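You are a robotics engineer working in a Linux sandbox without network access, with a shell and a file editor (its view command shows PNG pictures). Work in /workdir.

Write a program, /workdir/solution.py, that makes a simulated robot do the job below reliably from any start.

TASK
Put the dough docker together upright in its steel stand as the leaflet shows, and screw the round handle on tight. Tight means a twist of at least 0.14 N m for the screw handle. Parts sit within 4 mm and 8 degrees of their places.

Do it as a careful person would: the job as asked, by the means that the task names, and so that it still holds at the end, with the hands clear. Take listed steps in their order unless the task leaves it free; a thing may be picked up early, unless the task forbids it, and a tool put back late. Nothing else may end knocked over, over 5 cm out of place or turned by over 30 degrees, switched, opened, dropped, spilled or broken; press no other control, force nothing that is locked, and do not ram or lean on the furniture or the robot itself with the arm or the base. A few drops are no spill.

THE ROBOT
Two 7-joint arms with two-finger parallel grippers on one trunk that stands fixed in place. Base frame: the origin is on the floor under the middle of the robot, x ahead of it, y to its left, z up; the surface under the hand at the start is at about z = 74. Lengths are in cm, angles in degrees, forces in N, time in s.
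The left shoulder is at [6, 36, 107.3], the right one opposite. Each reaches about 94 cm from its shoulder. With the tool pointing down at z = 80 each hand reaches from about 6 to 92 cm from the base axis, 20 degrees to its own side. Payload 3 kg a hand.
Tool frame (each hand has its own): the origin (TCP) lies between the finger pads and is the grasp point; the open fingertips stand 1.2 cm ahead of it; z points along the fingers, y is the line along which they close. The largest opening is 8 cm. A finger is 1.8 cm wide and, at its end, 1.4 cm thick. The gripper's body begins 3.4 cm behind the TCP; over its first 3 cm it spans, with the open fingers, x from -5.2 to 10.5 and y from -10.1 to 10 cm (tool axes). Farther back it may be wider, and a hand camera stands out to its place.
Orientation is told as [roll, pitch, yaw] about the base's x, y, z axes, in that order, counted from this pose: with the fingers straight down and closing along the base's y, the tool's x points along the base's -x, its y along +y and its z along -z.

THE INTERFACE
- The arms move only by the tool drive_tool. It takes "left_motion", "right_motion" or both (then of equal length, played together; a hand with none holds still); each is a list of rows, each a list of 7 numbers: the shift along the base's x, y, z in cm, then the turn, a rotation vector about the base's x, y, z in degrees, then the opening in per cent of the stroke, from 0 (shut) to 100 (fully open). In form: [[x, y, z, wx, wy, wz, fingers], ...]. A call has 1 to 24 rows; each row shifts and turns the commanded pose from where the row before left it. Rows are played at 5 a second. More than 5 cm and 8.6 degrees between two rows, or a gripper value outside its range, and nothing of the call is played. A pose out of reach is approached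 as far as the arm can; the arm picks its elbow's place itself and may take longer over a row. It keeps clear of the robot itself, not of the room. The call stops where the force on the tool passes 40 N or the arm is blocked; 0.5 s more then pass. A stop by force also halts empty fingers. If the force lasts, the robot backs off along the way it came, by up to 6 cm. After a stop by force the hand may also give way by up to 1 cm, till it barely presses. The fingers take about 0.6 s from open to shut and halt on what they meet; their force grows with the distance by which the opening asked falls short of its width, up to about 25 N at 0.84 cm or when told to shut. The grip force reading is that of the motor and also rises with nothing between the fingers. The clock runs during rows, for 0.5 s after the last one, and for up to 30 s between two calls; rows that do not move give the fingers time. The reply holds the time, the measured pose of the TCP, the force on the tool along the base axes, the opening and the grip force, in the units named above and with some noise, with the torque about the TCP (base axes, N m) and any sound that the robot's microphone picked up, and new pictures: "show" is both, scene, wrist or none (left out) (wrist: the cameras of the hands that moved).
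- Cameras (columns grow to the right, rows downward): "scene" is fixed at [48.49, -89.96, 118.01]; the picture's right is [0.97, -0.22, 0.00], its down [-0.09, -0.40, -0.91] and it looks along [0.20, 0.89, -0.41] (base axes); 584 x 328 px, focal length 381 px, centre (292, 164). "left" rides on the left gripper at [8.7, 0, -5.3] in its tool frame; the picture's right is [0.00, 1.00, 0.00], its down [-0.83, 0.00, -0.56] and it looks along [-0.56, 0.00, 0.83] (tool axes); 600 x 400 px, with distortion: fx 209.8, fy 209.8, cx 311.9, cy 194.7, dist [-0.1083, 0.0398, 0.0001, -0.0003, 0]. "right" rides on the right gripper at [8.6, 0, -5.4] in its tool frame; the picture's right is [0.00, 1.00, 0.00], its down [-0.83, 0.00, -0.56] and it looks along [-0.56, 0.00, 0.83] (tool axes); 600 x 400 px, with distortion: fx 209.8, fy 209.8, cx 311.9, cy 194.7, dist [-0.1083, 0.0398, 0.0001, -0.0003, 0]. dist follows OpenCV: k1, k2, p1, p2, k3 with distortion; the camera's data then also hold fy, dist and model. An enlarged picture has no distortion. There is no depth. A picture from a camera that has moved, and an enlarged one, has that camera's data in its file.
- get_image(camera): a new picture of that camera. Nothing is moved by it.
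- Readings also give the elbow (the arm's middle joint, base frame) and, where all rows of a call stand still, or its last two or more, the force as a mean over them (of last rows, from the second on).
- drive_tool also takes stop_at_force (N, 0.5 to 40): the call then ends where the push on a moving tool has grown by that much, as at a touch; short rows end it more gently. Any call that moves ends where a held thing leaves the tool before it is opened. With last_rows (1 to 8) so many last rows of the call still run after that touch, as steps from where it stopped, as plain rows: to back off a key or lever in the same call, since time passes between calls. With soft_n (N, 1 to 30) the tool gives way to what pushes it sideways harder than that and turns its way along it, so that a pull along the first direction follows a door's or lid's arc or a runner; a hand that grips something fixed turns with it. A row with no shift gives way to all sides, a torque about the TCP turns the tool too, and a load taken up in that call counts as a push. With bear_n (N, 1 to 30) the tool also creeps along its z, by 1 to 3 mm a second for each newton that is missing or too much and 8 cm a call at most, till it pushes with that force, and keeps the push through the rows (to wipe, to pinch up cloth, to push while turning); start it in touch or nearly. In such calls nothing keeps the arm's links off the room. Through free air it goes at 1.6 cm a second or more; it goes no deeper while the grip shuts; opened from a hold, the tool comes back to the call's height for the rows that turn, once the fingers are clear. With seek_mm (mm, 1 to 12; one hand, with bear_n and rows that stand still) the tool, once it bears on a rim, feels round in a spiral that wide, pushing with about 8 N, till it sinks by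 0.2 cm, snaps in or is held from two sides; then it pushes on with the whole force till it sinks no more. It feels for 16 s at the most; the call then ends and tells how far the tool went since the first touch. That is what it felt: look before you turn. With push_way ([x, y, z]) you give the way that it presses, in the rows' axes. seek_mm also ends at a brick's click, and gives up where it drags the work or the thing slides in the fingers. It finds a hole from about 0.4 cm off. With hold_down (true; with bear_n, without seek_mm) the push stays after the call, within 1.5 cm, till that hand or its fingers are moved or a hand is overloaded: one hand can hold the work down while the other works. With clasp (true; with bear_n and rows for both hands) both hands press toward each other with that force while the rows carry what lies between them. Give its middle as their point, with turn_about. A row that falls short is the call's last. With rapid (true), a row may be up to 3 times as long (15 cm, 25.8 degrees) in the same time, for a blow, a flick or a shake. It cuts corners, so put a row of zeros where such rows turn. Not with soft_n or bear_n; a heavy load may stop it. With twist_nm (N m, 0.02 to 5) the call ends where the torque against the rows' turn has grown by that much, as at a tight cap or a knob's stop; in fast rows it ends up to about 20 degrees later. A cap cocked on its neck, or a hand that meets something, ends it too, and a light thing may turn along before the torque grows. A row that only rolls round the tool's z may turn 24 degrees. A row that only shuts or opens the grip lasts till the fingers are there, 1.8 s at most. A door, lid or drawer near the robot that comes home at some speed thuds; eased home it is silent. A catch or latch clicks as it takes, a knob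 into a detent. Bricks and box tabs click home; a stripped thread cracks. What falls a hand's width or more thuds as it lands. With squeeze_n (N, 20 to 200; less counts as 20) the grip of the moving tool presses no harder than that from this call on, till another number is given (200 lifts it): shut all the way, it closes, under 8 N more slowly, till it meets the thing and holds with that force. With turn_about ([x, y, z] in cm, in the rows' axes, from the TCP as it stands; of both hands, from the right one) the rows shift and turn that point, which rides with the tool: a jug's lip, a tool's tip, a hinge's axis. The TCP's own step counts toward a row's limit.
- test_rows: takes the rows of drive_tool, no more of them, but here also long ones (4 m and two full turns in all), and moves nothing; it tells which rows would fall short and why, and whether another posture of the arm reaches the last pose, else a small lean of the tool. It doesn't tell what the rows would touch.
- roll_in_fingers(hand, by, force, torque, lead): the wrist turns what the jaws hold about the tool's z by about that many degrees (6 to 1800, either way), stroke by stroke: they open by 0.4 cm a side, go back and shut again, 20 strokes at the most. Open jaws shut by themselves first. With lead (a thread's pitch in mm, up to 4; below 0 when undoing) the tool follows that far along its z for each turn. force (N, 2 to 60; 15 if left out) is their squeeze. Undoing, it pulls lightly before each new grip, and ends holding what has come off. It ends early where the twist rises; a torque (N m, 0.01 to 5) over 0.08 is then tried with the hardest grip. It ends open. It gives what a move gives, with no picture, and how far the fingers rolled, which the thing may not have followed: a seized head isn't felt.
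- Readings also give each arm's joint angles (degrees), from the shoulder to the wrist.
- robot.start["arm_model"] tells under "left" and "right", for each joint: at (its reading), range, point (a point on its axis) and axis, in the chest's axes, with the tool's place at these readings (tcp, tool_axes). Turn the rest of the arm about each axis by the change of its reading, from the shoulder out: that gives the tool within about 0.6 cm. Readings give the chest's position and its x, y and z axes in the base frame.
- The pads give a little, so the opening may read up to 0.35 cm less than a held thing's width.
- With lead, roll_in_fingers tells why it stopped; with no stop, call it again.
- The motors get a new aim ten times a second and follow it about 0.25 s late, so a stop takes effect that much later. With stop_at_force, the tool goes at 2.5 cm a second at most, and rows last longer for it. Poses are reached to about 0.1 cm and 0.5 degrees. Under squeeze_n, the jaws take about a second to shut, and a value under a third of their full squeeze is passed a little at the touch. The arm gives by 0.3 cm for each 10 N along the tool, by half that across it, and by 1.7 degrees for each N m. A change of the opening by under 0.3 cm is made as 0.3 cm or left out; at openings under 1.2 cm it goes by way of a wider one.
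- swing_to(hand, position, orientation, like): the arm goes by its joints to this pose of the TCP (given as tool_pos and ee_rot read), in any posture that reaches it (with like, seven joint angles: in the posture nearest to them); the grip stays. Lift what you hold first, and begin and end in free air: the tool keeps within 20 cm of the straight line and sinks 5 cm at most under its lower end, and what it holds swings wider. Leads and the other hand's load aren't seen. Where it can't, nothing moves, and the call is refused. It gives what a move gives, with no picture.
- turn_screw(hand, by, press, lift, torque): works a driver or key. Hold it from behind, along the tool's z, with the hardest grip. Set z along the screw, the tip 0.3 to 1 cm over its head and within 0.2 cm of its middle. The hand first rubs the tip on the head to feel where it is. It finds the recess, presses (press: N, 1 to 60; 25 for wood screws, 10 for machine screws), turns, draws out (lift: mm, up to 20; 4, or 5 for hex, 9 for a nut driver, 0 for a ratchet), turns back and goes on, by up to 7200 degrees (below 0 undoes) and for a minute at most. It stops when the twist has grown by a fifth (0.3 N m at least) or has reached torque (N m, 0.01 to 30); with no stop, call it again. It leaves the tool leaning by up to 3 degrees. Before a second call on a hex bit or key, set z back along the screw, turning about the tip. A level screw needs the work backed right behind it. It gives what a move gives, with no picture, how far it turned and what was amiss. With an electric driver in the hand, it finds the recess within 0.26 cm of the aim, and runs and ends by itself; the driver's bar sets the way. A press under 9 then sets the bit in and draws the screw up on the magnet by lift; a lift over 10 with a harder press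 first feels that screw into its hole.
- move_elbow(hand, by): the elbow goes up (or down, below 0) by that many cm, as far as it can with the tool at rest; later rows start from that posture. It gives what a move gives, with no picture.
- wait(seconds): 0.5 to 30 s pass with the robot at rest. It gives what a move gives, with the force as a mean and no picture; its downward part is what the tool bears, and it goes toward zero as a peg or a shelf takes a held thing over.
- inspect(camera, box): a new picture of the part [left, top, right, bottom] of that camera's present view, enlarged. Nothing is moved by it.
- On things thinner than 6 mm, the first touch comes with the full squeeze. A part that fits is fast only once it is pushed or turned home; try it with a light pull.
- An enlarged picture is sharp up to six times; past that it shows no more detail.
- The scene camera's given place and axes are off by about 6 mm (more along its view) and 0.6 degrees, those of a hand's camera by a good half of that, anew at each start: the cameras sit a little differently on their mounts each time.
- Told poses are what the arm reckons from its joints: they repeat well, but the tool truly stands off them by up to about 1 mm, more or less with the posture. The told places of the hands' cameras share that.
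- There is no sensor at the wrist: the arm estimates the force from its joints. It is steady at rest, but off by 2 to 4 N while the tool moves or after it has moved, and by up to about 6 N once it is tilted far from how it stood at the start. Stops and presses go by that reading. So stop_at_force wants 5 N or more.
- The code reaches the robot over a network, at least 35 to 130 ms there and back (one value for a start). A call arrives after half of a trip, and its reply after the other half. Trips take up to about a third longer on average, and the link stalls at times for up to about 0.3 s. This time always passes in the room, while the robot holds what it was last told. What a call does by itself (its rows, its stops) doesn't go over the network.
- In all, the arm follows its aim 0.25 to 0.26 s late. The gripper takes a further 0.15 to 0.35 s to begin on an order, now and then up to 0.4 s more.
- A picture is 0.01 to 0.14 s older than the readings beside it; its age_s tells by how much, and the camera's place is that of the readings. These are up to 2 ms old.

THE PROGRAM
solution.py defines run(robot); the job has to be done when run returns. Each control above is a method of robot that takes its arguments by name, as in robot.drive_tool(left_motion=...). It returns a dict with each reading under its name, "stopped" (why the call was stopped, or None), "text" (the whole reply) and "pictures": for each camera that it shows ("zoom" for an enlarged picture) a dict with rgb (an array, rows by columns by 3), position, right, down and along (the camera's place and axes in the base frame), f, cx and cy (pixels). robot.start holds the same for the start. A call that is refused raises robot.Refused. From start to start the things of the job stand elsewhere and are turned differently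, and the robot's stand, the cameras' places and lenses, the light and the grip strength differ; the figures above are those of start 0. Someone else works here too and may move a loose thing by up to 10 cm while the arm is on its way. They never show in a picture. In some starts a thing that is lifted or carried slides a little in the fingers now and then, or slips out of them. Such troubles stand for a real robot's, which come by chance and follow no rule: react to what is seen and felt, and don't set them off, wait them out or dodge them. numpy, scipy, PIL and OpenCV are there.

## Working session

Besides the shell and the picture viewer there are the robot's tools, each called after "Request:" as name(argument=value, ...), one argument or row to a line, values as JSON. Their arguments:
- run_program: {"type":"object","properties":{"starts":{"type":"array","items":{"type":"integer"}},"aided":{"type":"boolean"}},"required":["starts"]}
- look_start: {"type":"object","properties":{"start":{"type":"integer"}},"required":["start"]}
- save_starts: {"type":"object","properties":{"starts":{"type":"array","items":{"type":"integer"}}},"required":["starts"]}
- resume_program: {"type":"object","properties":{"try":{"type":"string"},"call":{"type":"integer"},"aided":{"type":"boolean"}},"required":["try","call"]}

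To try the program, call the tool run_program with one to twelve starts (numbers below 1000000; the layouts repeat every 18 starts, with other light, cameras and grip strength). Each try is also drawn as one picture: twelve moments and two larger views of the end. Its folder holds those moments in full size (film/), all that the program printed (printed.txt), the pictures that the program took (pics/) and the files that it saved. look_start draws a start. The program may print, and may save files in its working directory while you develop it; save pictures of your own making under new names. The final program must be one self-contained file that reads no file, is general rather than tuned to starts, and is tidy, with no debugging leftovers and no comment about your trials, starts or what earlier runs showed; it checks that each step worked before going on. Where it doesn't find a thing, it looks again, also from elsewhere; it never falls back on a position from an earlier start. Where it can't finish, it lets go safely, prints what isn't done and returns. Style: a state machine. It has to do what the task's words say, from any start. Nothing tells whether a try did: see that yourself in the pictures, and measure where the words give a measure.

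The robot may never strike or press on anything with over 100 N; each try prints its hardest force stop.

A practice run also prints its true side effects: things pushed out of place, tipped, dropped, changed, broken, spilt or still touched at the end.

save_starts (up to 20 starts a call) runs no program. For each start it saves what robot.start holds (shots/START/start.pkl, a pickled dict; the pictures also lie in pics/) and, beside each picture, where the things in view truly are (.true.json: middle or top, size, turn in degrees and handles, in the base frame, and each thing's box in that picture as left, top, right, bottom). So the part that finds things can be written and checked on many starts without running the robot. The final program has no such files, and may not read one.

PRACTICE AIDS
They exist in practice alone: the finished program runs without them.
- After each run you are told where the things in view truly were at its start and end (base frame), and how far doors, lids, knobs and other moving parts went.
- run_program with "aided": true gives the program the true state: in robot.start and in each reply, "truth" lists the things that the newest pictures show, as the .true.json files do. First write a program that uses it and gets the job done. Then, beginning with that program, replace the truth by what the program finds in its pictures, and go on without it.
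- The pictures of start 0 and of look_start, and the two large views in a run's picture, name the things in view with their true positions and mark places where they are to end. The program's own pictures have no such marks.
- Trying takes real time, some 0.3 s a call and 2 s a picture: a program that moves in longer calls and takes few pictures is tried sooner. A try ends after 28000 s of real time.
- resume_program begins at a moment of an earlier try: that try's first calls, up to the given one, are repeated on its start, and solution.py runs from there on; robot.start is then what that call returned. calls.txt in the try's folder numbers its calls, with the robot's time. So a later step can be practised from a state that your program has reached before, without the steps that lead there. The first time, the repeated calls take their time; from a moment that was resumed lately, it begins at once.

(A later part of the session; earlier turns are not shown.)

```bash
cd /workdir && cat dev/p3_arm.py dev/p5_find.py
```

```text
# ---------------------------------------------------------------- the arms

UPPER_ARM, FOREARM, WRIST_BACK, WRIST_SIDE = 32.66, 39.28, 20.7, 8.8
STROKE, PALM_BACK = 8.0, 3.4
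HOME_JOINTS = [0, -30, 0, 156, 0, 54, 0]


class Setback(Exception):
    """A step did not work; the message says what was seen or felt."""


def balls(points, radius):
    return np.c_[points, np.full(len(points), radius)]


def carry_balls(axes, origins, spheres):
    """Balls of one frame, laid out for each of many frames."""
    centres = spheres[:, :3] @ np.swapaxes(axes, -1, -2) + origins[:, None]
    return np.dstack([centres, np.broadcast_to(spheres[:, 3], centres.shape[:2])])


# The gripper's body, the camera and the last link as balls in the tool's frame, margins included.
PALM = np.vstack([balls(block((-0.8, 0.8), np.linspace(-9.1, 9.1, 13), (-4.4,)), 1.3),
                  balls(block((0,), np.linspace(-7.4, 7.4, 7), (-7.2,)), 3.5),
                  balls(block((-2.6, -4.2), (-0.9, 0.9), (-4.5, -6.6)), 1.6)])
CAMERA = np.vstack([balls([[9.1, 0, -6.1]], 2.6), balls([[4.5, 0, -9.5], [7.0, 0, -8.8]], 2.2)])
FLANGE = balls([[0, 0, -13], [0, 0, -18]], 5.2)


def finger_balls(width, gap):
    """Points of the room that the fingers sweep when they close from gap to width."""
    across = (-0.9, -0.3, 0.3, 0.9)
    parts = [block(across, np.linspace(width / 2, gap / 2 + 1.4, 6), (1.2,))]
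    parts += [block(across, (width / 2, gap / 2 + 0.7, gap / 2 + out), (z,))
              for z, out in ((0.3, 1.45), (-0.6, 1.55), (-1.5, 2.1), (-2.5, 2.6))]
    points = np.vstack(parts)
    return balls(np.vstack([points, points * [1, -1, 1]]), 0.0)


def hand_bodies(gap):
    """What the hand's own camera sees of the hand, as convex bodies in the tool's frame."""
    pad = block((-0.9, 0.9), (gap / 2, gap / 2 + 1.5), (-0.55, 1.2))
    shank = np.vstack([block((-0.9, 0.9), (gap / 2 + 0.1, gap / 2 + 1.55), (-0.5,)),
                       block((-1.1, 1.1), (gap / 2 + 0.1, gap / 2 + 2.7), (-2.4, -3.5))])
    return [pad, shank, pad * [1, -1, 1], shank * [1, -1, 1], block((-5.2, 2.3), (-10, 10), (-3.3, -6))]


def fit_pads(sights, along):
    """Where the finger pads seem to be for a camera that sits off its told place, most of all along its view."""
    spread, found = [0.4, 0.4, 0.4, 0.3, 0.3, 0.3], []
    for depth in np.arange(-1.8, 1.9, 0.3):
        seen, _ = fit(sights, frame(depth * along), spread, reaches=(16, 12, 8, 5), search=1.3, slack=3)
        for reaches in ((16, 10, 6), (6, 4, 3, 3)):
            seen, score = fit(sights, frame(seen[:3, 3]), spread, reaches, slack=0.05)
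        found.append((seen, score))
    return max(found, key=lambda result: result[1])


class Arm:
    """One arm with its gripper and its camera."""

    def __init__(self, robot, side):
        start, model = robot.start, robot.start["arm_model"][side]
        self.robot, self.side, self.readings = robot, side, dict(start)
        self.shoulder = carry(frame(start["chest position"], np.transpose(start["chest axes"])), model["point"][0])
        self.outward = np.sign(self.shoulder[1])
        self.sense = np.sign(np.dot(model["axis"][6], model["tool_axes"][2]))
        self.twists = np.sort(self.sense * np.array(model["range"][6]))
        self.knob = balls([[2.5, 5.5 * self.outward, -13], [5.0, 4.0 * self.outward, -13]], 4.2)
        self.lens = start["pictures"][side]
        self.aim = self.pose
        self.asked_gap = min(self.gap, STROKE)
        self.mount = inverse(self.tool) @ View(self.lens).camera
        self.correction = np.eye(4)
        self.tone = (*WOOD, 4.85)
        self.held = None  # the part in the fingers, placed in the tool's frame

    # ---- readings

    def call(self, control, **arguments):
        reply = getattr(self.robot, control)(**arguments)
        self.readings.update(reply)
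        return reply

    def reading(self, name):
        return np.array(self.readings[f"{self.side}_{name}"], float)

    @property
    def gap(self):
        return float(self.reading("finger_gap"))

    @property
    def pose(self):
        pose = np.r_[self.reading("tool_pos"), self.reading("ee_rot")]
        yaw = heading(pose[:3] - self.shoulder) - self.sense * self.reading("joint angles")[6]
        pose[5] = yaw + wrap(pose[5] - yaw)
        return pose

    @property
    def tool(self):
        return frame_of(self.pose)

    @property
    def home(self):
        return np.array([42, self.shoulder[1], 102, 0, 0, 0.0])

    # ---- what the arm can do

    def posture(self, poses):
        """The wrist's centre, the forearm's way back, the wrist's side and the stretch, with the elbow up."""
        along = tool_axes(poses)[..., 2]
        hub = poses[:, :3] - WRIST_BACK * along
        back = unit(unit(self.shoulder - hub) + 0.7 * Z)
        for _ in range(3):
            side = unit(back - (back * along).sum(1, keepdims=True) * along)
            wrist = hub + WRIST_SIDE * side
            stretch = np.linalg.norm(self.shoulder - wrist, axis=1)
            inward = unit(self.shoulder - wrist)
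            upward = unit(Z - inward[:, 2:] * inward)
            rise = np.arccos(np.clip((stretch ** 2 + FOREARM ** 2 - UPPER_ARM ** 2) / (2 * stretch * FOREARM), -1, 1))
            rise = rise[:, None] + np.radians(12.1)
            back = np.cos(rise) * inward + np.sin(rise) * upward
        return wrist, back, side, stretch

    def strain(self, poses, reach=70.8):
        """How hard each pose is on the joints: near 0 when easy, infinite beyond their reach."""
        axes = tool_axes(poses)
        wrist, back, side, stretch = self.posture(poses)
        bearing = heading(wrist - self.shoulder)
        twist = np.degrees(np.arctan2(-(side * axes[..., 1]).sum(1), (side * axes[..., 0]).sum(1)))
        twist = bearing - poses[:, 5] + wrap(twist - bearing + poses[:, 5])
        spare = np.minimum(twist - self.twists[0], self.twists[1] - twist)
        bend = angle(-back, axes[..., 2])
        unflipped = (np.cross(axes[..., 2], side) * np.cross(self.shoulder - wrist, Z)).sum(1) > 0.25 * stretch
        fits = ((stretch > 27) & (stretch < reach) & (spare > 10) & (bend > 22) & (bend < 150) & unflipped
                & (poses[:, 1] * self.outward > -20))
        cost = (np.clip(stretch - 66, 0, None) * 0.8 + np.clip(40 - spare, 0, None) * 0.05
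                + np.clip(40 - bend, 0, None) * 0.1 + np.abs(twist) * 0.012)
        return np.where(fits, cost, np.inf)

    def ways(self, a, b):
        """The straight way between two poses, and ways on which the hand is upright and drawn in at their middle."""
        middle = (a + b) / 2 * [1, 1, 1, 0, 0, 1]
        inward = unit((self.shoulder - middle[:3]) * [1, 1, 0])
        return [[a, b]] + [[a, shifted(middle, pull * inward), b] for pull in (0, 8, 16, 24)]

    def body(self, poses, fingers):
        """The hand and the forearm as balls, for each pose."""
        axes = tool_axes(poses)
        wrist, back, side, _ = self.posture(poses)
        hinge = np.cross(axes[..., 2], side)
        centres = [wrist + k * hinge for k in (-8.3, 0, 8.3)] + [wrist - WRIST_SIDE * side - 2 * axes[..., 2]]
        centres += [wrist + d * back + k * hinge for d in (8, 16, 24) for k in (-5, 5)]
        forearm = np.dstack([np.stack(centres, 1), np.full((len(poses), len(centres)), 6.6)])
        hand = np.vstack([fingers, PALM, CAMERA, FLANGE, self.knob])
        return np.hstack([carry_balls(axes, poses[:, :3], hand), forearm])

    def load(self):
        """The fingers as they stand and what they hold, as balls in the tool's frame."""
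        fingers = finger_balls(self.gap, max(self.gap, self.asked_gap))
        return fingers if self.held is None else np.vstack([fingers, balls(self.held.points[::4], 0.0)])

    # ---- moving

    def rows_to(self, start, goal, step):
        path = np.linspace(start, goal, 9)
        axes = tool_axes(path)
        swing = np.linalg.norm(turn_vector(axes[1:] @ np.swapaxes(axes[:-1], 1, 2)), axis=1).max() * 8
        count = int(np.ceil(max(np.linalg.norm(goal[:3] - start[:3]) / step, swing / 8.2, 1)))
        marks = np.r_[0:count, count - 0.3, count] / count if count > 1 else np.array([0.0, 1.0])
        path = start + marks[:, None] * (goal - start)
        axes = tool_axes(path)
        return np.c_[np.diff(path[:, :3], axis=0), turn_vector(axes[1:] @ np.swapaxes(axes[:-1], 1, 2)),
                     np.full(len(path) - 1, 100 * self.asked_gap / STROKE)]

    def drive(self, *route, step=4.5, **guard):
        """Go straight from pose to pose; False if something stopped the arm."""
        route = [self.aim] + [np.array(pose, float) for pose in route]
        rows = np.vstack([self.rows_to(a, b, step) for a, b in zip(route, route[1:])])
        for first in range(0, len(rows), 24):
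            if self.call("drive_tool", **{f"{self.side}_motion": rows[first:first + 24].tolist()}, **guard)["stopped"]:
                self.aim = self.pose
                break
        else:
            self.aim = route[-1]
        if self.held is not None and self.gap < self.held.kind.width - 0.6:
            name, self.held = self.held.kind.name, None
            raise Setback(f"the {name} slipped out of the fingers")
        return not self.readings["stopped"]

    def go(self, *route, within=0.6, step=4.5):
        """Go through free air, and correct what the joints leave undone at the end."""
        goal = np.array(route[-1], float)
        for _ in range(4):
            if not self.drive(*route, step=step):
                raise Setback(f"the {self.side} arm was stopped: {self.readings['stopped']}")
            miss = goal - self.pose
            if np.linalg.norm(miss[:3]) < within and np.abs(miss[3:]).max() < 0.3 + 5 * within:
                return
            self.aim, route = goal - miss, [goal]
        if np.linalg.norm(miss[:3]) > 1:
            self.aim = self.pose
            raise Setback(f"the {self.side} arm fell short of its pose")

    def raise_elbow(self):
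        """Undo the elbow's sideways drift, which leads to the joints' ends and takes the forearm off its way."""
        if abs(self.reading("joint angles")[2]) < 10:
            return
        if np.allclose(self.aim, self.home):
            self.call("swing_to", hand=self.side, position=self.home[:3].tolist(), orientation=[0, 0, 0], like=HOME_JOINTS)
        else:
            self.call("move_elbow", hand=self.side, by=30)

    def set_gap(self, gap):
        self.asked_gap = float(np.clip(gap, 0, STROKE))
        self.drive(self.aim)

    def release(self, gap=STROKE):
        self.held = None
        self.set_gap(gap)

    # ---- looking

    def pixels(self, local):
        """Where points of the camera's frame lie in its distorted picture."""
        k1, k2 = self.lens["dist"][:2]
        flat = local[..., :2] / np.maximum(local[..., 2:], 0.3)
        spread = np.minimum((flat ** 2).sum(-1, keepdims=True), 4)
        return flat * (1 + k1 * spread + k2 * spread ** 2) * self.lens["f"] + [self.lens["cx"], self.lens["cy"]]

    def picture(self, points=None, margin=1.0):
        """The whole picture, or an enlarged one of the given points and a margin round them."""
        if points is None:
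            return self.call("get_image", camera=self.side)["pictures"][self.side]
        size = np.array(self.lens["rgb"].shape[1::-1], float)
        local = carry(inverse(self.tool @ self.mount @ self.correction), points)
        pixels = np.clip(self.pixels(local), 0, size)
        low, high = pixels.min(0), pixels.max(0)
        pad = margin * self.lens["f"] / max(np.median(local[:, 2]), 3)
        half = np.clip(((high - low + 2 * pad) / size).max(), 0.17, 0.98) * size / 2
        middle = np.clip((low + high) / 2, half, size - half)
        box = np.round(np.r_[middle - half, middle + half]).astype(int).tolist()
        return self.call("inspect", camera=self.side, box=box)["pictures"]["zoom"]

    def look(self, points=None, margin=1.0, past_held=True):
        """A view with the camera's true place, in which the hand (and what it holds) is masked."""
        view = View(self.picture(points, margin), self.tone)
        view.camera = view.camera @ self.correction
        view.tool = self.tool
        bodies = hand_bodies(self.gap) + (self.held.bodies if self.held and past_held else [])
        view.hidden = cv2.dilate(view.paint([carry(view.tool, body) for body in bodies]), np.ones((9, 9), np.uint8))
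        return view

    def calibrate(self):
        """Find how the camera truly sits from the finger pads, whose places are known; False if that fails."""
        sights = []
        for gap, sides in ((2.0, [(1, -1)]), (STROKE, [(1,), (-1,)])):
            self.set_gap(gap)
            for side in sides:
                pads = np.vstack([hand_bodies(self.gap)[0] * [1, sign, 1] for sign in side])
                view = View(self.picture(carry(self.tool, pads), 0.8), self.tone)
                sights.append((view.seen_from(self.tool), pads_shape(self.gap)))
        seen, score = fit_pads(sights, self.mount[:3, 2])
        if score > 0.65:
            self.correction = inverse(self.mount) @ inverse(seen) @ self.mount
        return score > 0.65


# ---------------------------------------------------------------- finding things

CELL = 0.4
GRID = block(np.arange(26, 104, CELL), np.arange(-76, 76, CELL), (0,)).reshape(195, 380, 3)


def wood_tone(views):
    """The colour of the table top in these views."""
    samples = []
    for view in views:
        pixels = view.project(GRID[20:130:3, 60:-60:3].reshape(-1, 3) + Z * TABLE)
        logs = view.read(view.logs, pixels[view.inside(pixels)])
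        samples.append(np.c_[logs[:, 0] - logs[:, 1], logs[:, 2] - logs[:, 1], logs.mean(1)])
    samples = np.vstack(samples)
    red, blue = samples[:, 0], samples[:, 1]
    return tuple(np.median(samples[(red - blue > 0.4) & (red > 0.05) & (red < 0.55)], axis=0))


class Plan:
    """The table as seen from above, pieced together from several views."""

    def __init__(self, views, screens=()):
        self.views = views
        self.masks = [cv2.dilate(view.paint([body for body in screens if view.local(body)[:, 2].min() > 1],
                                            view.hidden.copy()), np.ones((5, 5), np.uint8)) for view in views]

    def show(self, colour, height):
        """How well each cell shows a colour at that height; cells that no view has seen give 0."""
        points, total, weights = GRID + Z * height, 0.0, 0.004
        for view, mask in zip(self.views, self.masks):
            pixels, ray = view.project(points), view.camera[:3, 3] - points
            weight = view.inside(pixels) * (view.read(mask, pixels) == 0) * unit(ray)[..., 2] ** 4
            total, weights = total + weight * view.read(view.colour(colour), pixels), weights + weight
        return (total / weights).astype(np.float32)


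def match(image, inner, outer, weight=1.0):
    """For each cell, the image's mean in one region round it less that in another; regions are tests of (x, y)."""
    x, y = np.mgrid[-64:65, -64:65] * CELL
    kernel = inner(x, y) / np.sum(inner(x, y)) - weight * outer(x, y) / np.sum(outer(x, y))
    return cv2.filter2D(image, -1, kernel.astype(np.float32), borderType=cv2.BORDER_CONSTANT)


def band(near, far):
    return lambda x, y: (np.hypot(x, y) >= near) & (np.hypot(x, y) < far)


def peaks(image, least, spacing, height):
    """The places where an image peaks, the highest first."""
    cells = np.argwhere((image == ndimage.maximum_filter(image, int(spacing / CELL) | 1)) & (image > least))
    found = []
    for i, j in sorted(cells, key=lambda cell: -image[tuple(cell)]):
        if all(apart(GRID[i, j], other) > spacing for other in found):
            found.append(GRID[i, j] + Z * height)
    return found


def fit_standing(kind, views, guesses):
    """Fit a thing that stands level on the table to the views that show it largest."""
    best, most = None, 0.3
    for guess in guesses:
        thing = Thing(kind, guess)
        shown = [len(kind.shape.edges(guess, view, 900)[0]) for view in views]
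        sights = [(views[i], kind.shape) for i in np.argsort(shown)[-3:] if shown[i] > 0.4 * max(shown)]
        thing.place, score = fit(sights, guess, [1.5, 1.5, 0.01, 0.05, 0.05, 3], reaches=(10, 8, 5, 4, 3), search=1.2)
        thing.score = score
        if score > most:
            best, most = thing, score
    return best


def find_stand(views):
    likeness = match(Plan(views).show("grey", TABLE + 2), band(0, 6.5), band(8, 9.5))
    return fit_standing(STAND, views, [level(spot) for spot in peaks(likeness, 0.3, 10, TABLE)[:2]])


def find_leaflet(views):
    likeness = match(Plan(views).show("pale", TABLE), lambda x, y: (x > 0) & (x < 3) & (np.abs(y) < 21),
                     lambda x, y: (x > -2) & (x < 1) & (np.abs(y) < 25) & ((x < 0) | (np.abs(y) > 22.5)))
    guesses = [frame(spot, turn(Z * yaw) @ turn(-Y * LEAFLET_LEAN))
               for spot in peaks(likeness, 0.3, 10, TABLE)[:1] for yaw in (-4, 0, 4)]
    return fit_standing(LEAFLET, views, guesses)


def find_boards(views):
    """The two boards, the one with the axle's holder first."""
    green = cv2.morphologyEx(np.uint8(Plan(views).show("green", TABLE + 1.2) > 0.5), cv2.MORPH_OPEN, np.ones((3, 3)))
    labels, count = ndimage.label(green)
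    guesses = []
    for label in 1 + np.argsort(ndimage.sum(green, labels, range(1, count + 1)))[::-1][:2]:
        (x, y), sides, yaw = cv2.minAreaRect(GRID[labels == label][:, :2].astype(np.float32))
        if min(sides) > 15:
            guesses.append(level((x, y, TABLE), wrap(yaw, 90)))
    pairs = [[fit_standing(kind, views, [guess]) for kind, guess in zip((AXLE_BOARD, PIN_BOARD), order)]
             for order in itertools.permutations(guesses, 2)]
    return max((pair for pair in pairs if all(pair)), key=lambda pair: sum(board.score for board in pair), default=[])


def find_table_top(views):
    """How far each cell lies inside the edge of the wooden top."""
    wood = cv2.morphologyEx(np.uint8(Plan(views).show("wood", TABLE) > 0.6), cv2.MORPH_OPEN, np.ones((9, 9)))
    labels, count = ndimage.label(wood)
    cells = np.argwhere(labels == 1 + np.argmax(ndimage.sum(wood, labels, range(1, count + 1))))
    top = cv2.fillConvexPoly(np.zeros_like(wood), cv2.convexHull(np.int32(cells[:, ::-1])), 1)
    return ndimage.distance_transform_edt(np.pad(top, 1))[1:-1, 1:-1] * CELL


def find_loose(plan, top, stand):
    """Where parts seem to lie within a mask of cells, by their colour and size; on the pale stand, pins by their shadows."""
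    height = TABLE + 1.6
    red, blue, pale, black = (plan.show(colour, height) * top for colour in ("red", "blue", "pale", "black"))
    pale = np.where(apart(GRID, stand.middle) > STAND.radius + 1, pale, plan.show("rough", height + 1))
    likeness = {GUIDE: match(red, band(0.6, 2.2), band(4, 5), 0.5),
                SPACER: match(blue, band(0, 1.1), band(2.5, 3.5), 0.5),
                PIN_WHEEL: match(pale, band(0, 2.2), band(3.6, 4.8)),
                HANDLE: match(black, band(0, 1.4), band(4.4, 5.6), 1.5)}
    likeness[HANDLE] = cv2.GaussianBlur(np.maximum(likeness[HANDLE], 0), (0, 0), 1.0 / CELL) * 2
    upright = match(np.minimum(plan.show("black", height + 2.4), black), band(0, 1.0), band(2.5, 4))
    likeness[AXLE] = np.maximum(likeness[HANDLE], 1.5 * upright)
    return [Thing(kind, frame(spot, turn(Y * 90 * (kind is AXLE))) @ frame(-kind.mark)) for kind, image in likeness.items()
            for spot in peaks(image, 0.3, max(1.7 * kind.radius, 5 * (kind.low < -3)), height)[:ORDER.count(kind) + 3]]


def resting_turns(kind):
    """The ways in which a part may lie, as rough rotations."""
    def tipped(slant, count, period=360):
        return [turn(Z * a) @ turn(Y * slant) for a in np.arange(count) * period / count]

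    if kind is HANDLE:
        return tipped(90, 36) + [np.eye(3)]
    if kind is AXLE:
        return [lying @ turn(Z * a) for lying in tipped(92, 24) for a in (0, 90)] + tipped(0, 4, 180)
    if kind is PIN_WHEEL:
        flat = [turn_onto(Z, lean[:, 2]) @ turn(Z * a) for lean in [np.eye(3)] + tipped(25, 5) for a in (0, 10, 20)]
        return flat + [on_two_pins @ turn(Z * 15) for on_two_pins in tipped(45, 10) + tipped(67, 12) + tipped(90, 12, 180)]
    return [np.eye(3)] + tipped(45 if kind is SPACER else 25, 6) + tipped(90, 4, 180)


def fit_part(shape, views, guesses, spread, search=0.0):
    """The best of the fits of a shape from several guesses: (frame, score)."""
    sights = [(view, shape) for view in views]
    rough = sorted((fit(sights, guess, spread, reaches=(18, 12, 8, 5), search=search) for guess in guesses),
                   key=lambda result: -result[1])
    return max((fit(sights, place, spread, reaches=(8, 5, 4, 3), search=min(search, 0.2)) for place, _ in rough[:3]),
               key=lambda result: result[1])


def fit_resting(kind, views, ground):
    """Fit a part that lies anyhow near a point of the ground: (frame, score)."""
    spread = (1, 1, 1, 4, 4, 8) if kind in (HANDLE, AXLE) else (1, 1, 1, 15, 15, 15)
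    turns = np.array(resting_turns(kind))
    heights = 0.2 - (turns[:, 2] @ (kind.points - kind.mark).T).min(1)
    guesses, place, score = frame(ground + np.outer(heights, Z), turns) @ frame(-kind.mark), None, -1
    for _ in range(4):
        found = fit_part(kind.shape, views, guesses, spread, search=1.3)
        if kind is HANDLE:
            found = fit_part(kind.shape, views, either_way(found[0]), spread)
        if found[1] < score + 0.01:
            break
        place, score = found
        guesses = frame(block((-0.8, 0, 0.8), (-0.8, 0, 0.8), (0,))) @ place
        if score < 0.7:
            guesses = [*guesses, *frame(carry(place, kind.mark), turns) @ frame(-kind.mark)]
    upside_down = kind not in (HANDLE, AXLE) and place[2, 2] < 0
    return place @ frame(rotation=turn(X * 180 * upside_down)), score


def fit_held(part, view):
    """Fit a part in the fingers, in a view that is told in the tool's frame: (frame, score)."""
    sights = [(view, part.kind.shape)]
    spread = np.array([0.1, 0.03, 0.1, 1, 0.5 if part.kind is HANDLE else 3, 4 if part.kind is PIN_WHEEL else 1])
    place, score = fit(sights, fit(sights, part.place, 2 * spread, slack=0.1, search=0.2)[0], spread, slack=0.1)
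    for slide, tilt in ((0, 0), (0, -20), (0, 20), (1.5, 0), (3, 0)):
        guess = frame(Z * slide, turn(Y * tilt)) @ part.place
        slid, better = fit(sights, guess, [0.6, 0.05, 0.6, 2, 15, 15], slack=0.1, search=1.2)
        slid, better = fit(sights, slid, spread, slack=0.1)
        if better > 1.25 * score:
            place, score = slid, better
    if part.kind is not AXLE:
        # One view tells the range poorly: it is set so that the part has moved, if at all, downward.
        ray, down = unit(place[:3, 3] - view.camera[:3, 3]), unit(Z - view.tool[2, :3])
        stiffness = np.eye(3) - 0.95 * np.outer(down, down)
        moved = carry(place @ inverse(part.place), np.zeros(3))
        place[:3, 3] -= ray * (ray @ stiffness @ moved) / (ray @ stiffness @ ray + 0.08)
    return place, score


def either_way(place):
    """Guesses for the handle, whose two ends look much alike."""
    return [place @ frame(Z * slide, turn(X * flip)) for slide in (0, -0.5, 0.5) for flip in (0, 180)]
```

```bash
cd /workdir && cat dev/p4_scene.py
```

```text
# ---------------------------------------------------------------- the table, and where a hand can go on it

LIFTS = (0.3, 0.5, 0.7, 0.85, 0.93, 1.0, 1.12)  # how far the TCP may stand over the place that is gripped
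LEAN = 58  # how far from the upright a hand may take a part that has room
EASY = 12  # the cost of a grasp that has room all round

# held is the part's frame in the tool's; gap is the opening on the way there.
Grasp = collections.namedtuple("Grasp", "cost arm held pose gap", defaults=[None] * 4)


class Scene:
    """What is known of the table and of the things on it."""

    def __init__(self, arms):
        self.arms = arms
        self.stand = self.leaflet = None
        self.newest = None  # the part that has been put on the stand and is not yet checked
        self.boards, self.loose, self.built = [], [], []
        self.bare = np.zeros((0, 3))  # places with bare table all round them

    @property
    def fixtures(self):
        return [thing for thing in (self.stand, self.leaflet, *self.boards, *self.built, self.newest) if thing]

    def near(self, thing, reach):
        """The other loose parts within reach of a thing, the nearest first."""
        others = [other for other in self.loose if other is not thing and apart(other.middle, thing.middle) < reach]
        return sorted(others, key=lambda other: apart(other.middle, thing.middle))

    def distance(self, points, without=()):
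        """How far each point is from the table and from all on it."""
        result = points[..., 2] - TABLE
        for thing in self.fixtures + self.loose:
            if thing not in without:
                corners = thing.points
                near = np.all((points > corners.min(0) - 10) & (points < corners.max(0) + 10), axis=-1)
                result[near] = np.minimum(result[near], thing.distance(points[near]))
        return result

    def room(self, spheres, without=()):
        return (self.distance(spheres[..., :3], without) - spheres[..., 3]).min(-1)

    def rate(self, arm, frames, fingers, without=(), shave=0.0):
        """The poses of many tool frames and the cost of each: infinite where out of reach or touching.

        shave is how much of the margin round the hand and the arm may be given up.
        """
        options = pose_of(frames) + np.multiply.outer([-360, 0, 360], [0, 0, 0, 0, 0, 1])[:, None]
        strain = np.maximum(*[arm.strain(shifted(options, Z * up).reshape(-1, 6)) for up in (0, 5)]).reshape(3, -1)
        poses, cost = options[strain.argmin(0), np.arange(len(frames))], strain.min(0)
        reached = np.flatnonzero(np.isfinite(cost))
        for lot in np.split(reached, range(1000, len(reached), 1000)) if len(reached) else ():
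            body = arm.body(poses[lot], fingers)
            body[:, len(fingers):, 3] -= shave
            room = self.room(body, without)
            clear = room > 0.14 - 0.3 * shave
            aside = self.room(body[clear] + [0, 0, 0.5, 0], without)
            cost[lot[~clear]] = np.inf
            cost[lot[clear]] += 14 * np.clip(0.62 - aside, 0, None) + 12 * np.clip(0.3 - room[clear], 0, None)
        return poses, cost

    def route(self, arm, goal, without=()):
        """A clear way to a pose: straight if that will do, else up, across and down."""
        here, fingers = arm.aim, arm.load()
        lowest = max(min(here[2], goal[2]), TABLE + 9)
        crossings = [(here, goal)] if apart(here, goal) < 1 or min(here[2], goal[2]) >= lowest else []
        crossings += [[shifted(pose, Z * max(height - pose[2], 0)) for pose in (here, goal)]
                      for height in np.arange(lowest, TABLE + 42, 3.0)]
        ends = self.room(arm.body(np.array([here, goal]), fingers), without).min()
        best, least = None, np.inf
        for a, b in crossings:
            way, beyond = min(((way, np.isinf(arm.strain(trace(way), 71.5)).sum()) for way in arm.ways(a, b)),
                              key=lambda option: option[1])
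            margin = min(2.2, ends - 0.05) if a is here else 2.2
            if beyond < least and self.room(arm.body(trace(way), fingers), without).min() >= margin:
                best, least = [here, *way, goal], beyond
            if least == 0:
                break
        if best is None:
            raise Setback(f"there is no clear way for the {arm.side} arm")
        return [pose for last, pose in zip(best, best[1:]) if not np.allclose(pose, last)] or [goal]

    # ---- what the pictures show

    def update(self, views):
        """Bring the scene up to date from whole pictures of the table."""
        stand, leaflet, boards = find_stand(views), find_leaflet(views), find_boards(views)
        if stand and not (self.stand and apart(stand.middle, self.stand.middle) < 0.8):
            for part in self.built:
                part.place = stand.place @ inverse(self.stand.place) @ part.place
            self.stand = stand
        self.leaflet, self.boards = leaflet or self.leaflet, boards or self.boards
        if not (self.stand and self.leaflet and self.boards):
            raise Setback("the stand, the leaflet and the two boards are not all in sight")
        axles = [Thing(AXLE, self.boards[0].place @ frame((*HOLDER.at, HOLDER.low - AXLE.low)))] * self.lacking(AXLE, [])
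        screens = self.stand.bodies[1:] + [body for thing in self.built + axles for body in thing.bodies]
        screens.append(carry(self.leaflet.place, LEAFLET.shape.bodies[0]))
        top = find_table_top(views) * (self.leaflet.distance(GRID + Z * TABLE) > 0)
        top *= np.min([apart(GRID, arm.shoulder) for arm in self.arms], axis=0) < 90
        self.bare = (GRID + Z * TABLE)[::5, ::5][top[::5, ::5] > 9]
        seen = axles + find_loose(Plan(views, screens), top > 2, self.stand)
        kept = [known for known in self.loose if known.views
                and any(part.kind is known.kind and apart(known.middle, part.middle) < 1.2 for part in seen)]
        if kept:
            seen = axles + find_loose(Plan(views, screens + [body for part in kept for body in part.bodies]), top > 2, self.stand)
        self.loose = kept + sorted(seen, key=lambda part: ORDER.index(part.kind))

    def lacking(self, kind, found):
        """How many parts of a kind are neither built in, nor held, nor among those found."""
        held = [arm.held for arm in self.arms if arm.held]
        return ORDER.count(kind) - sum(part.kind is kind for part in self.built + held + found)

    def weed(self):
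        """Forget the sightings that measured parts account for; gives those that are left to be measured."""
        found, sighted = [], []
        for part in sorted(self.loose, key=lambda part: not part.views):
            if self.lacking(part.kind, found) > 0 and all(known.distance(part.middle) > 0.3 for known in found):
                (found if part.views else sighted).append(part)
        self.loose = found + sighted
        return sighted

    def find_mouth(self, views):
        """Where the next part enters: the stand's socket or the axle's tip, fitted in close views."""
        if not views:
            raise Setback("there is no clear view of the part's place")
        if self.built:
            thing, shape = self.built[0], axle_shape(max(self.stack_top, -6))
            guesses = [frame(off) @ thing.place for off in block((0, -0.4, 0.4), (0, -0.4, 0.4), (0,))]
            spread, search = (0.3, 0.3, 0.1, 0.5, 0.5, 0.01), 0.25
        else:
            thing, shape = self.stand, SOCKET
            guesses = [thing.place @ level((0, 0, 0), yaw) for yaw in range(0, 180, 30)]
            spread, search = (0.4, 0.4, 0.08, 0.05, 0.05, 10), 0.8
        place, score = max((fit([(view, shape) for view in views], guess, spread, search=search) for guess in guesses),
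                           key=lambda result: result[1])
        if score < 0.75 * GOOD_FIT:
            raise Setback(f"the {thing.kind.name} is not where it was")
        if self.built:
            foot = carry(self.stand.place, Z * SOCKET_FLOOR)
            thing.place = frame(place[:3, 3], turn_onto(Z, place[:3, 3] - foot) @ self.stand.place[:3, :3])
            return place[:3, 3]
        thing.place = level((*place[:2, 3], TABLE), heading(place[:, 0]))
        return carry(place, Z * STAND.high)

    # ---- where the parts belong

    @property
    def stack_top(self):
        """How high the stack reaches, along the axle."""
        return COLLAR_TOP + sum(part.kind.high - part.kind.low for part in self.built[1:])

    def seat(self, kind):
        """The frame in which the next part ends."""
        stand = self.stand.place
        if kind is AXLE:
            return level(stand[:3, 3] + Z * (SOCKET_FLOOR - AXLE.low), heading(stand[:, 0]))
        return level(carry(self.built[0].place, Z * (self.stack_top - kind.low)), heading(stand[:, 0]))

    def plan_mount(self, arm, kind, held):
        """The best yaw at which a part, held so, goes in its place: (cost, yaw, pose)."""
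        if kind is not ORDER[len(self.built)] or angle(-Z, held[:3, 2]) > (81 if kind is HANDLE else 48):
            return np.inf, None, None
        seat = self.seat(kind)
        position = seat[:3, 3] + Z
        if kind is not AXLE:
            position[2] = max(position[2], self.built[0].place[2, 3] - 2.5)
        yaws = heading(seat[:, 0]) + np.arange(0, 360, kind.period)
        poses, cost = self.rate(arm, level(position, yaws) @ inverse(held), finger_balls(kind.width, kind.width + 1))
        best = np.argmin(cost)
        return cost[best] + 0.06 * angle(-Z, held[:3, 2]), yaws[best], poses[best]

    def free_spots(self, arm, kind):
        """Places where a part can be put down, with how well an arm could then take it to the axle."""
        spots = self.bare[np.isfinite(arm.strain(np.c_[self.bare + 2 * Z, np.zeros((len(self.bare), 3))]))]
        things = self.fixtures + self.loose
        space = np.min([thing.distance(spots + 0.6 * Z) for thing in things], axis=0)
        cost = np.where(space > kind.radius + 2.5, np.clip(kind.radius + 9 - space, 0, None), np.inf)
        upright = np.zeros((len(spots) + 1, 6))
        upright[:, :3] = np.vstack([spots + 2 * Z, self.stand.place[:3, 3] + 25 * Z])
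        onward = [other.strain(upright) for other in self.arms]
        cost += np.min([strain[:-1] + strain[-1] for strain in onward], axis=0) + 0.1 * apart(spots, upright[-1])
        chosen = []
        for i in np.argsort(cost):
            if np.isfinite(cost[i]) and len(chosen) < 6 and all(apart(spots[i], spots[j]) > 6 for j in chosen):
                chosen.append(i)
        return spots[chosen], cost[chosen]

    def plan_set_down(self, arm, kind, held):
        """The best way to put a part down so that it can be taken better: (cost, pose, its frame there)."""
        spots, spot_cost = self.free_spots(arm, kind)
        if not len(spots):
            return np.inf, None, None
        slants = (0, -90, 90) if kind in (HANDLE, AXLE) else np.r_[-50:51:10, 130:231:10]
        square = turn(Z * (90 - heading(held[1, :3])))
        spot, yaw, slant = block(range(len(spots)), range(0, 360, 15), slants).T
        spot = spot.astype(int)
        axes = turn(np.outer(yaw, Z)) @ turn(np.outer(slant, Y)) @ square
        heights = -(axes[:, 2] @ kind.points.T).min(1)
        places = frame(spots[spot] + np.outer(heights, Z), axes)
        tools = frame(Z * 0.25) @ places @ inverse(held)
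        lean = angle(tools[:, :3, 2], -Z)
        spot, slant, axes, places, tools, lean = (a[lean < 76] for a in (spot, slant, axes, places, tools, lean))
        if not len(tools):
            return np.inf, None, None
        poses, cost = self.rate(arm, tools, finger_balls(kind.width, min(kind.width + 2, STROKE)))
        cost += 30 + spot_cost[spot] + 0.04 * lean
        if kind in (HANDLE, AXLE):
            slope = frame(rotation=turn(np.outer(heading(axes[..., 2]), Z)) @ turn(Y * 44) @ TOOL_DOWN)
            again = frame(places[:, :3, 3] + kind.grips[0] * axes[..., 2] + Z) @ slope
            onward = np.min([self.rate(other, again, finger_balls(kind.width, kind.width + 1))[1] for other in self.arms], axis=0)
            cost += np.where(slant == 0, 0, 5 + np.minimum(onward, 30))
        else:
            cost += 0.1 * np.abs(wrap(slant, 180))
        best = np.argmin(cost)
        return cost[best], shifted(poses[best], -0.25 * Z), places[best]

    # ---- how to take a part

    def floor(self, points):
        """The height of what lies under each point: the table, a board or the stand's foot."""
        heights = np.full(len(points), TABLE)
        for base in (self.stand, *self.boards):
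            plate = base.kind.solids[0]
            over = plate.distance(carry(inverse(base.place), points) * [1, 1, 0] + Z * plate.high / 2) < -0.35
            heights[over] = TABLE + plate.high
        return heights

    def settle(self, part, views, search=0.0):
        """Fit a part at the height of what it rests on, which is known better than views tell: (frame, score)."""
        sunk = (self.floor(part.points) - part.points[:, 2]).max()
        rested = frame(Z * sunk * (-0.45 < sunk < 0.6)) @ part.place
        turns = (1, 1, 0.5) if part.kind is AXLE else (3, 3, 3)
        return fit_part(part.shape, views, [rested], (0.3, 0.3, 0.015, *turns), search)

    def grasps(self, arm, part, cramped, without=()):
        """All ways to take a part, the cheapest first.

        For a cramped part the search is finer, the jaws open less and it may lie off the pads' middle.
        """
        kind, place = part.kind, part.place
        azimuths = kind.azimuths if cramped or kind is PIN_WHEEL else kind.azimuths[::2]
        azimuth, tilt = block(azimuths, range(-140, 141, 5 if cramped else 10)).T
        if kind in (GUIDE, SPACER, HANDLE) and place[2, 2] < 0.99:
            azimuth += heading(place[2, :3])
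        axes = place[:3, :3] @ turn(np.outer(azimuth, Z)) @ turn(np.outer(tilt, Y)) @ TOOL_DOWN
        lean, roll = angle(axes[..., 2], -Z), np.abs(angle(axes[..., 1], Z) - 90)
        slides = np.array([0, -1, 1] if cramped else [0]) * (0.5 - kind.span / 2)
        way, grip, lift, slide = block(np.flatnonzero((lean < LEAN + 9 * cramped) & (roll < 24)), kind.grips, LIFTS, slides).T
        axes, lean, roll, slant = (values[way.astype(int)] for values in (axes, lean, roll, np.radians(tilt)))
        offset = lift[:, None] * unit(Z - axes[:, 2, 1:2] * axes[..., 1]) + slide[:, None] * axes[..., 0]
        tools = frame(carry(place, np.outer(grip, Z)) + offset, axes)
        across, ahead = (np.abs((offset * axes[..., k]).sum(1)) for k in (0, 2))
        overhang = np.maximum(across + kind.span * np.abs(np.cos(slant)) - 0.9, ahead + kind.span * np.abs(np.sin(slant)) - 1.1)
        keep = np.flatnonzero((across < 0.57) & (overhang < 0.1))
        effort = 0.04 * lean + 0.12 * roll + 3 * lift + 3 * np.abs(slide) + 30 * np.clip(overhang - 0.03, 0, None)
        found = []
        for play, penalty in ((0.25, 6),) if cramped else ((0.9, 0), (0.4, 2.5)):
            gap = kind.width + 2 * play
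            poses, cost = self.rate(arm, tools[keep], finger_balls(kind.width, gap), [part, *without], 0.35 * cramped)
            found += [Grasp(cost[i] + penalty + effort[k], arm, inverse(tools[k]) @ place, poses[i], gap)
                      for i, k in enumerate(keep) if cost[i] < np.inf]
        return sorted(found, key=lambda grasp: grasp.cost)

    def plan_pick(self, part, without=()):
        """The best grasp for a part, with a view to what comes after it."""
        best, least, kind = Grasp(np.inf), np.inf, part.kind
        palm = np.vstack([PALM, CAMERA])
        for cramped, arm in itertools.product((False, True), self.arms):
            onward = {}
            for grasp in [] if cramped and best.cost < EASY else self.grasps(arm, part, cramped, without):
                if grasp.cost >= least:
                    break
                held = grasp.held
                key = (*np.round(held[:3, 0 if kind is AXLE else 2:3].ravel(), 2), *np.round(held[:3, 3] / 1.5))
                if key not in onward:
                    onward[key] = self.plan_mount(arm, kind, held)[0]
                    if np.isinf(onward[key]) and grasp.cost + 30 < least:
                        onward[key] = self.plan_set_down(arm, kind, held)[0]
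                if grasp.cost + onward[key] < least and np.all(Thing(kind, held).distance(palm[:, :3]) > palm[:, 3]):
                    best, least = grasp, grasp.cost + onward[key]
        return best

    def pushes(self, arm, part, shift):
        """The best way for the shut fingers to push a part by shift: (cost, first pose, last pose)."""
        fingers, way, points = finger_balls(0, 0), unit(shift), part.points
        axes = np.array([turn(Z * heading(way)) @ turn(Y * fore) @ turn(X * side) @ turn(Z * spin) @ TOOL_DOWN for fore, side, spin
                         in block(range(-55, 26, 10), range(-60, 61, 12), np.add.outer((0, 90, 180, 270), (-20, 0, 20)).ravel())])
        tips = fingers[:, :3] @ np.swapaxes(axes, 1, 2)
        over = tips[..., 2] - tips[..., 2].min(1, keepdims=True)
        touch = (tips * (over < 0.6)[..., None]).sum(1) / (over < 0.6).sum(1, keepdims=True)
        front = np.where(over < np.ptp(points[:, 2]) + 0.5, tips @ way, -np.inf).max(1)
        behind = ((part.middle - points) @ way).max() + 0.5
        origins = part.middle - touch + np.outer(touch @ way - front - behind, way)
        origins[:, 2] = points[:, 2].min() + 0.3 - tips[..., 2].min(1)
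        poses, cost = self.rate(arm, frame(origins, axes), fingers, shave=0.3)
        cost += 0.04 * angle(axes[..., 2], -Z)
        for i in np.argsort(cost)[:np.isfinite(cost).sum()]:
            path = trace([poses[i], shifted(poses[i], shift + 0.5 * way)])
            if np.isfinite(arm.strain(path)).all() and self.room(arm.body(path, fingers), [part]).min() > 0:
                return cost[i], path[0], path[-1]
        return np.inf, None, None

    def plan_push(self, part):
        """How to push a cramped part to a place where it is easily gripped: (arm, first pose, last pose) or None."""
        best, least = None, np.inf
        for bearing, length in block(range(0, 360, 20), (4.5, 9)):
            shift = length * turn(Z * bearing)[:, 0]
            if self.distance(part.points + 0.2 * Z + np.linspace(0.1, 1, 12)[:, None, None] * shift, [part]).min() < 0:
                continue
            moved = Thing(part.kind, frame(shift) @ part.place)
            moved.place[2, 3] += (self.floor(moved.points) - moved.points[:, 2]).max()
            after = min((grasp.cost for arm in self.arms for grasp in self.grasps(arm, moved, False, [part])[:1]), default=np.inf)
            for arm in self.arms if after < least else ():
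                cost, first, last = self.pushes(arm, part, shift)
                if cost + after < least:
                    best, least = (arm, first, last), cost + after
        return best

    # ---- where to look from

    def vantages(self, arm, points, attitude, height, without=(), used=()):
        """Two poses at this attitude and height from which the camera sees the points well and from two sides."""
        middle, axes = points.mean(0), tool_axes(np.r_[0, 0, 0, attitude])
        camera = frame(rotation=axes) @ arm.mount
        drop = height + camera[2, 3] - middle[2]
        slope, bearing = block((0.2, 0.45, 0.7, 1.0, 1.4, 2.0, 2.8), range(-180, 180, 20)).T
        eyes = middle + drop * (slope[:, None] * turn(np.outer(bearing + attitude[2], Z))[..., 0] + Z)
        poses = np.c_[eyes - camera[:3, 3], np.tile(attitude, (len(eyes), 1))]
        marks = points[::max(1, len(points) // 13)]
        pixels = arm.pixels((marks - eyes[:, None]) @ camera[:3, :3])
        seen = np.all((pixels > 12) & (pixels < np.array(arm.lens["rgb"].shape[1::-1]) - 12), axis=-1)
        lengths = np.linalg.norm(eyes[:, None] - marks, axis=-1)[..., None, None]
        rays = marks[:, None] + unit(eyes[:, None] - marks)[:, :, None] * (0.8 + (lengths - 5) * np.linspace(0, 1, 36)[:, None])
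        seen &= self.distance(rays, without).min(-1) > 0.1
        near = (rays - poses[:, None, None, :3]) @ axes
        seen &= ~np.any([np.all((near > body.min(0) - 0.3) & (near < body.max(0) + 0.3), axis=-1).any(-1)
                         for body in hand_bodies(arm.asked_gap) + (arm.held.bodies if arm.held else [])], axis=0)
        worth = 3 * seen.mean(1) - 0.5 * np.abs(slope - 0.6) - 0.02 * arm.strain(poses)
        worth -= sum(0.6 * (np.linalg.norm(eyes - view.camera[:3, 3], axis=1) < 0.25 * drop) for view in used)
        worth[(self.room(arm.body(poses, arm.load())) < 1.5) | (seen.mean(1) < 0.4)] = -np.inf
        sight = unit(eyes - middle)
        pairs = worth[:, None] + worth + np.minimum(angle(sight[:, None], sight), 45) / 25
        pairs -= 0.003 * apart(poses, arm.aim)[:, None]
        if not np.isfinite(pairs.max()):
            return []
        return [poses[i] for i in np.unravel_index(np.argmax(pairs), pairs.shape)]
```

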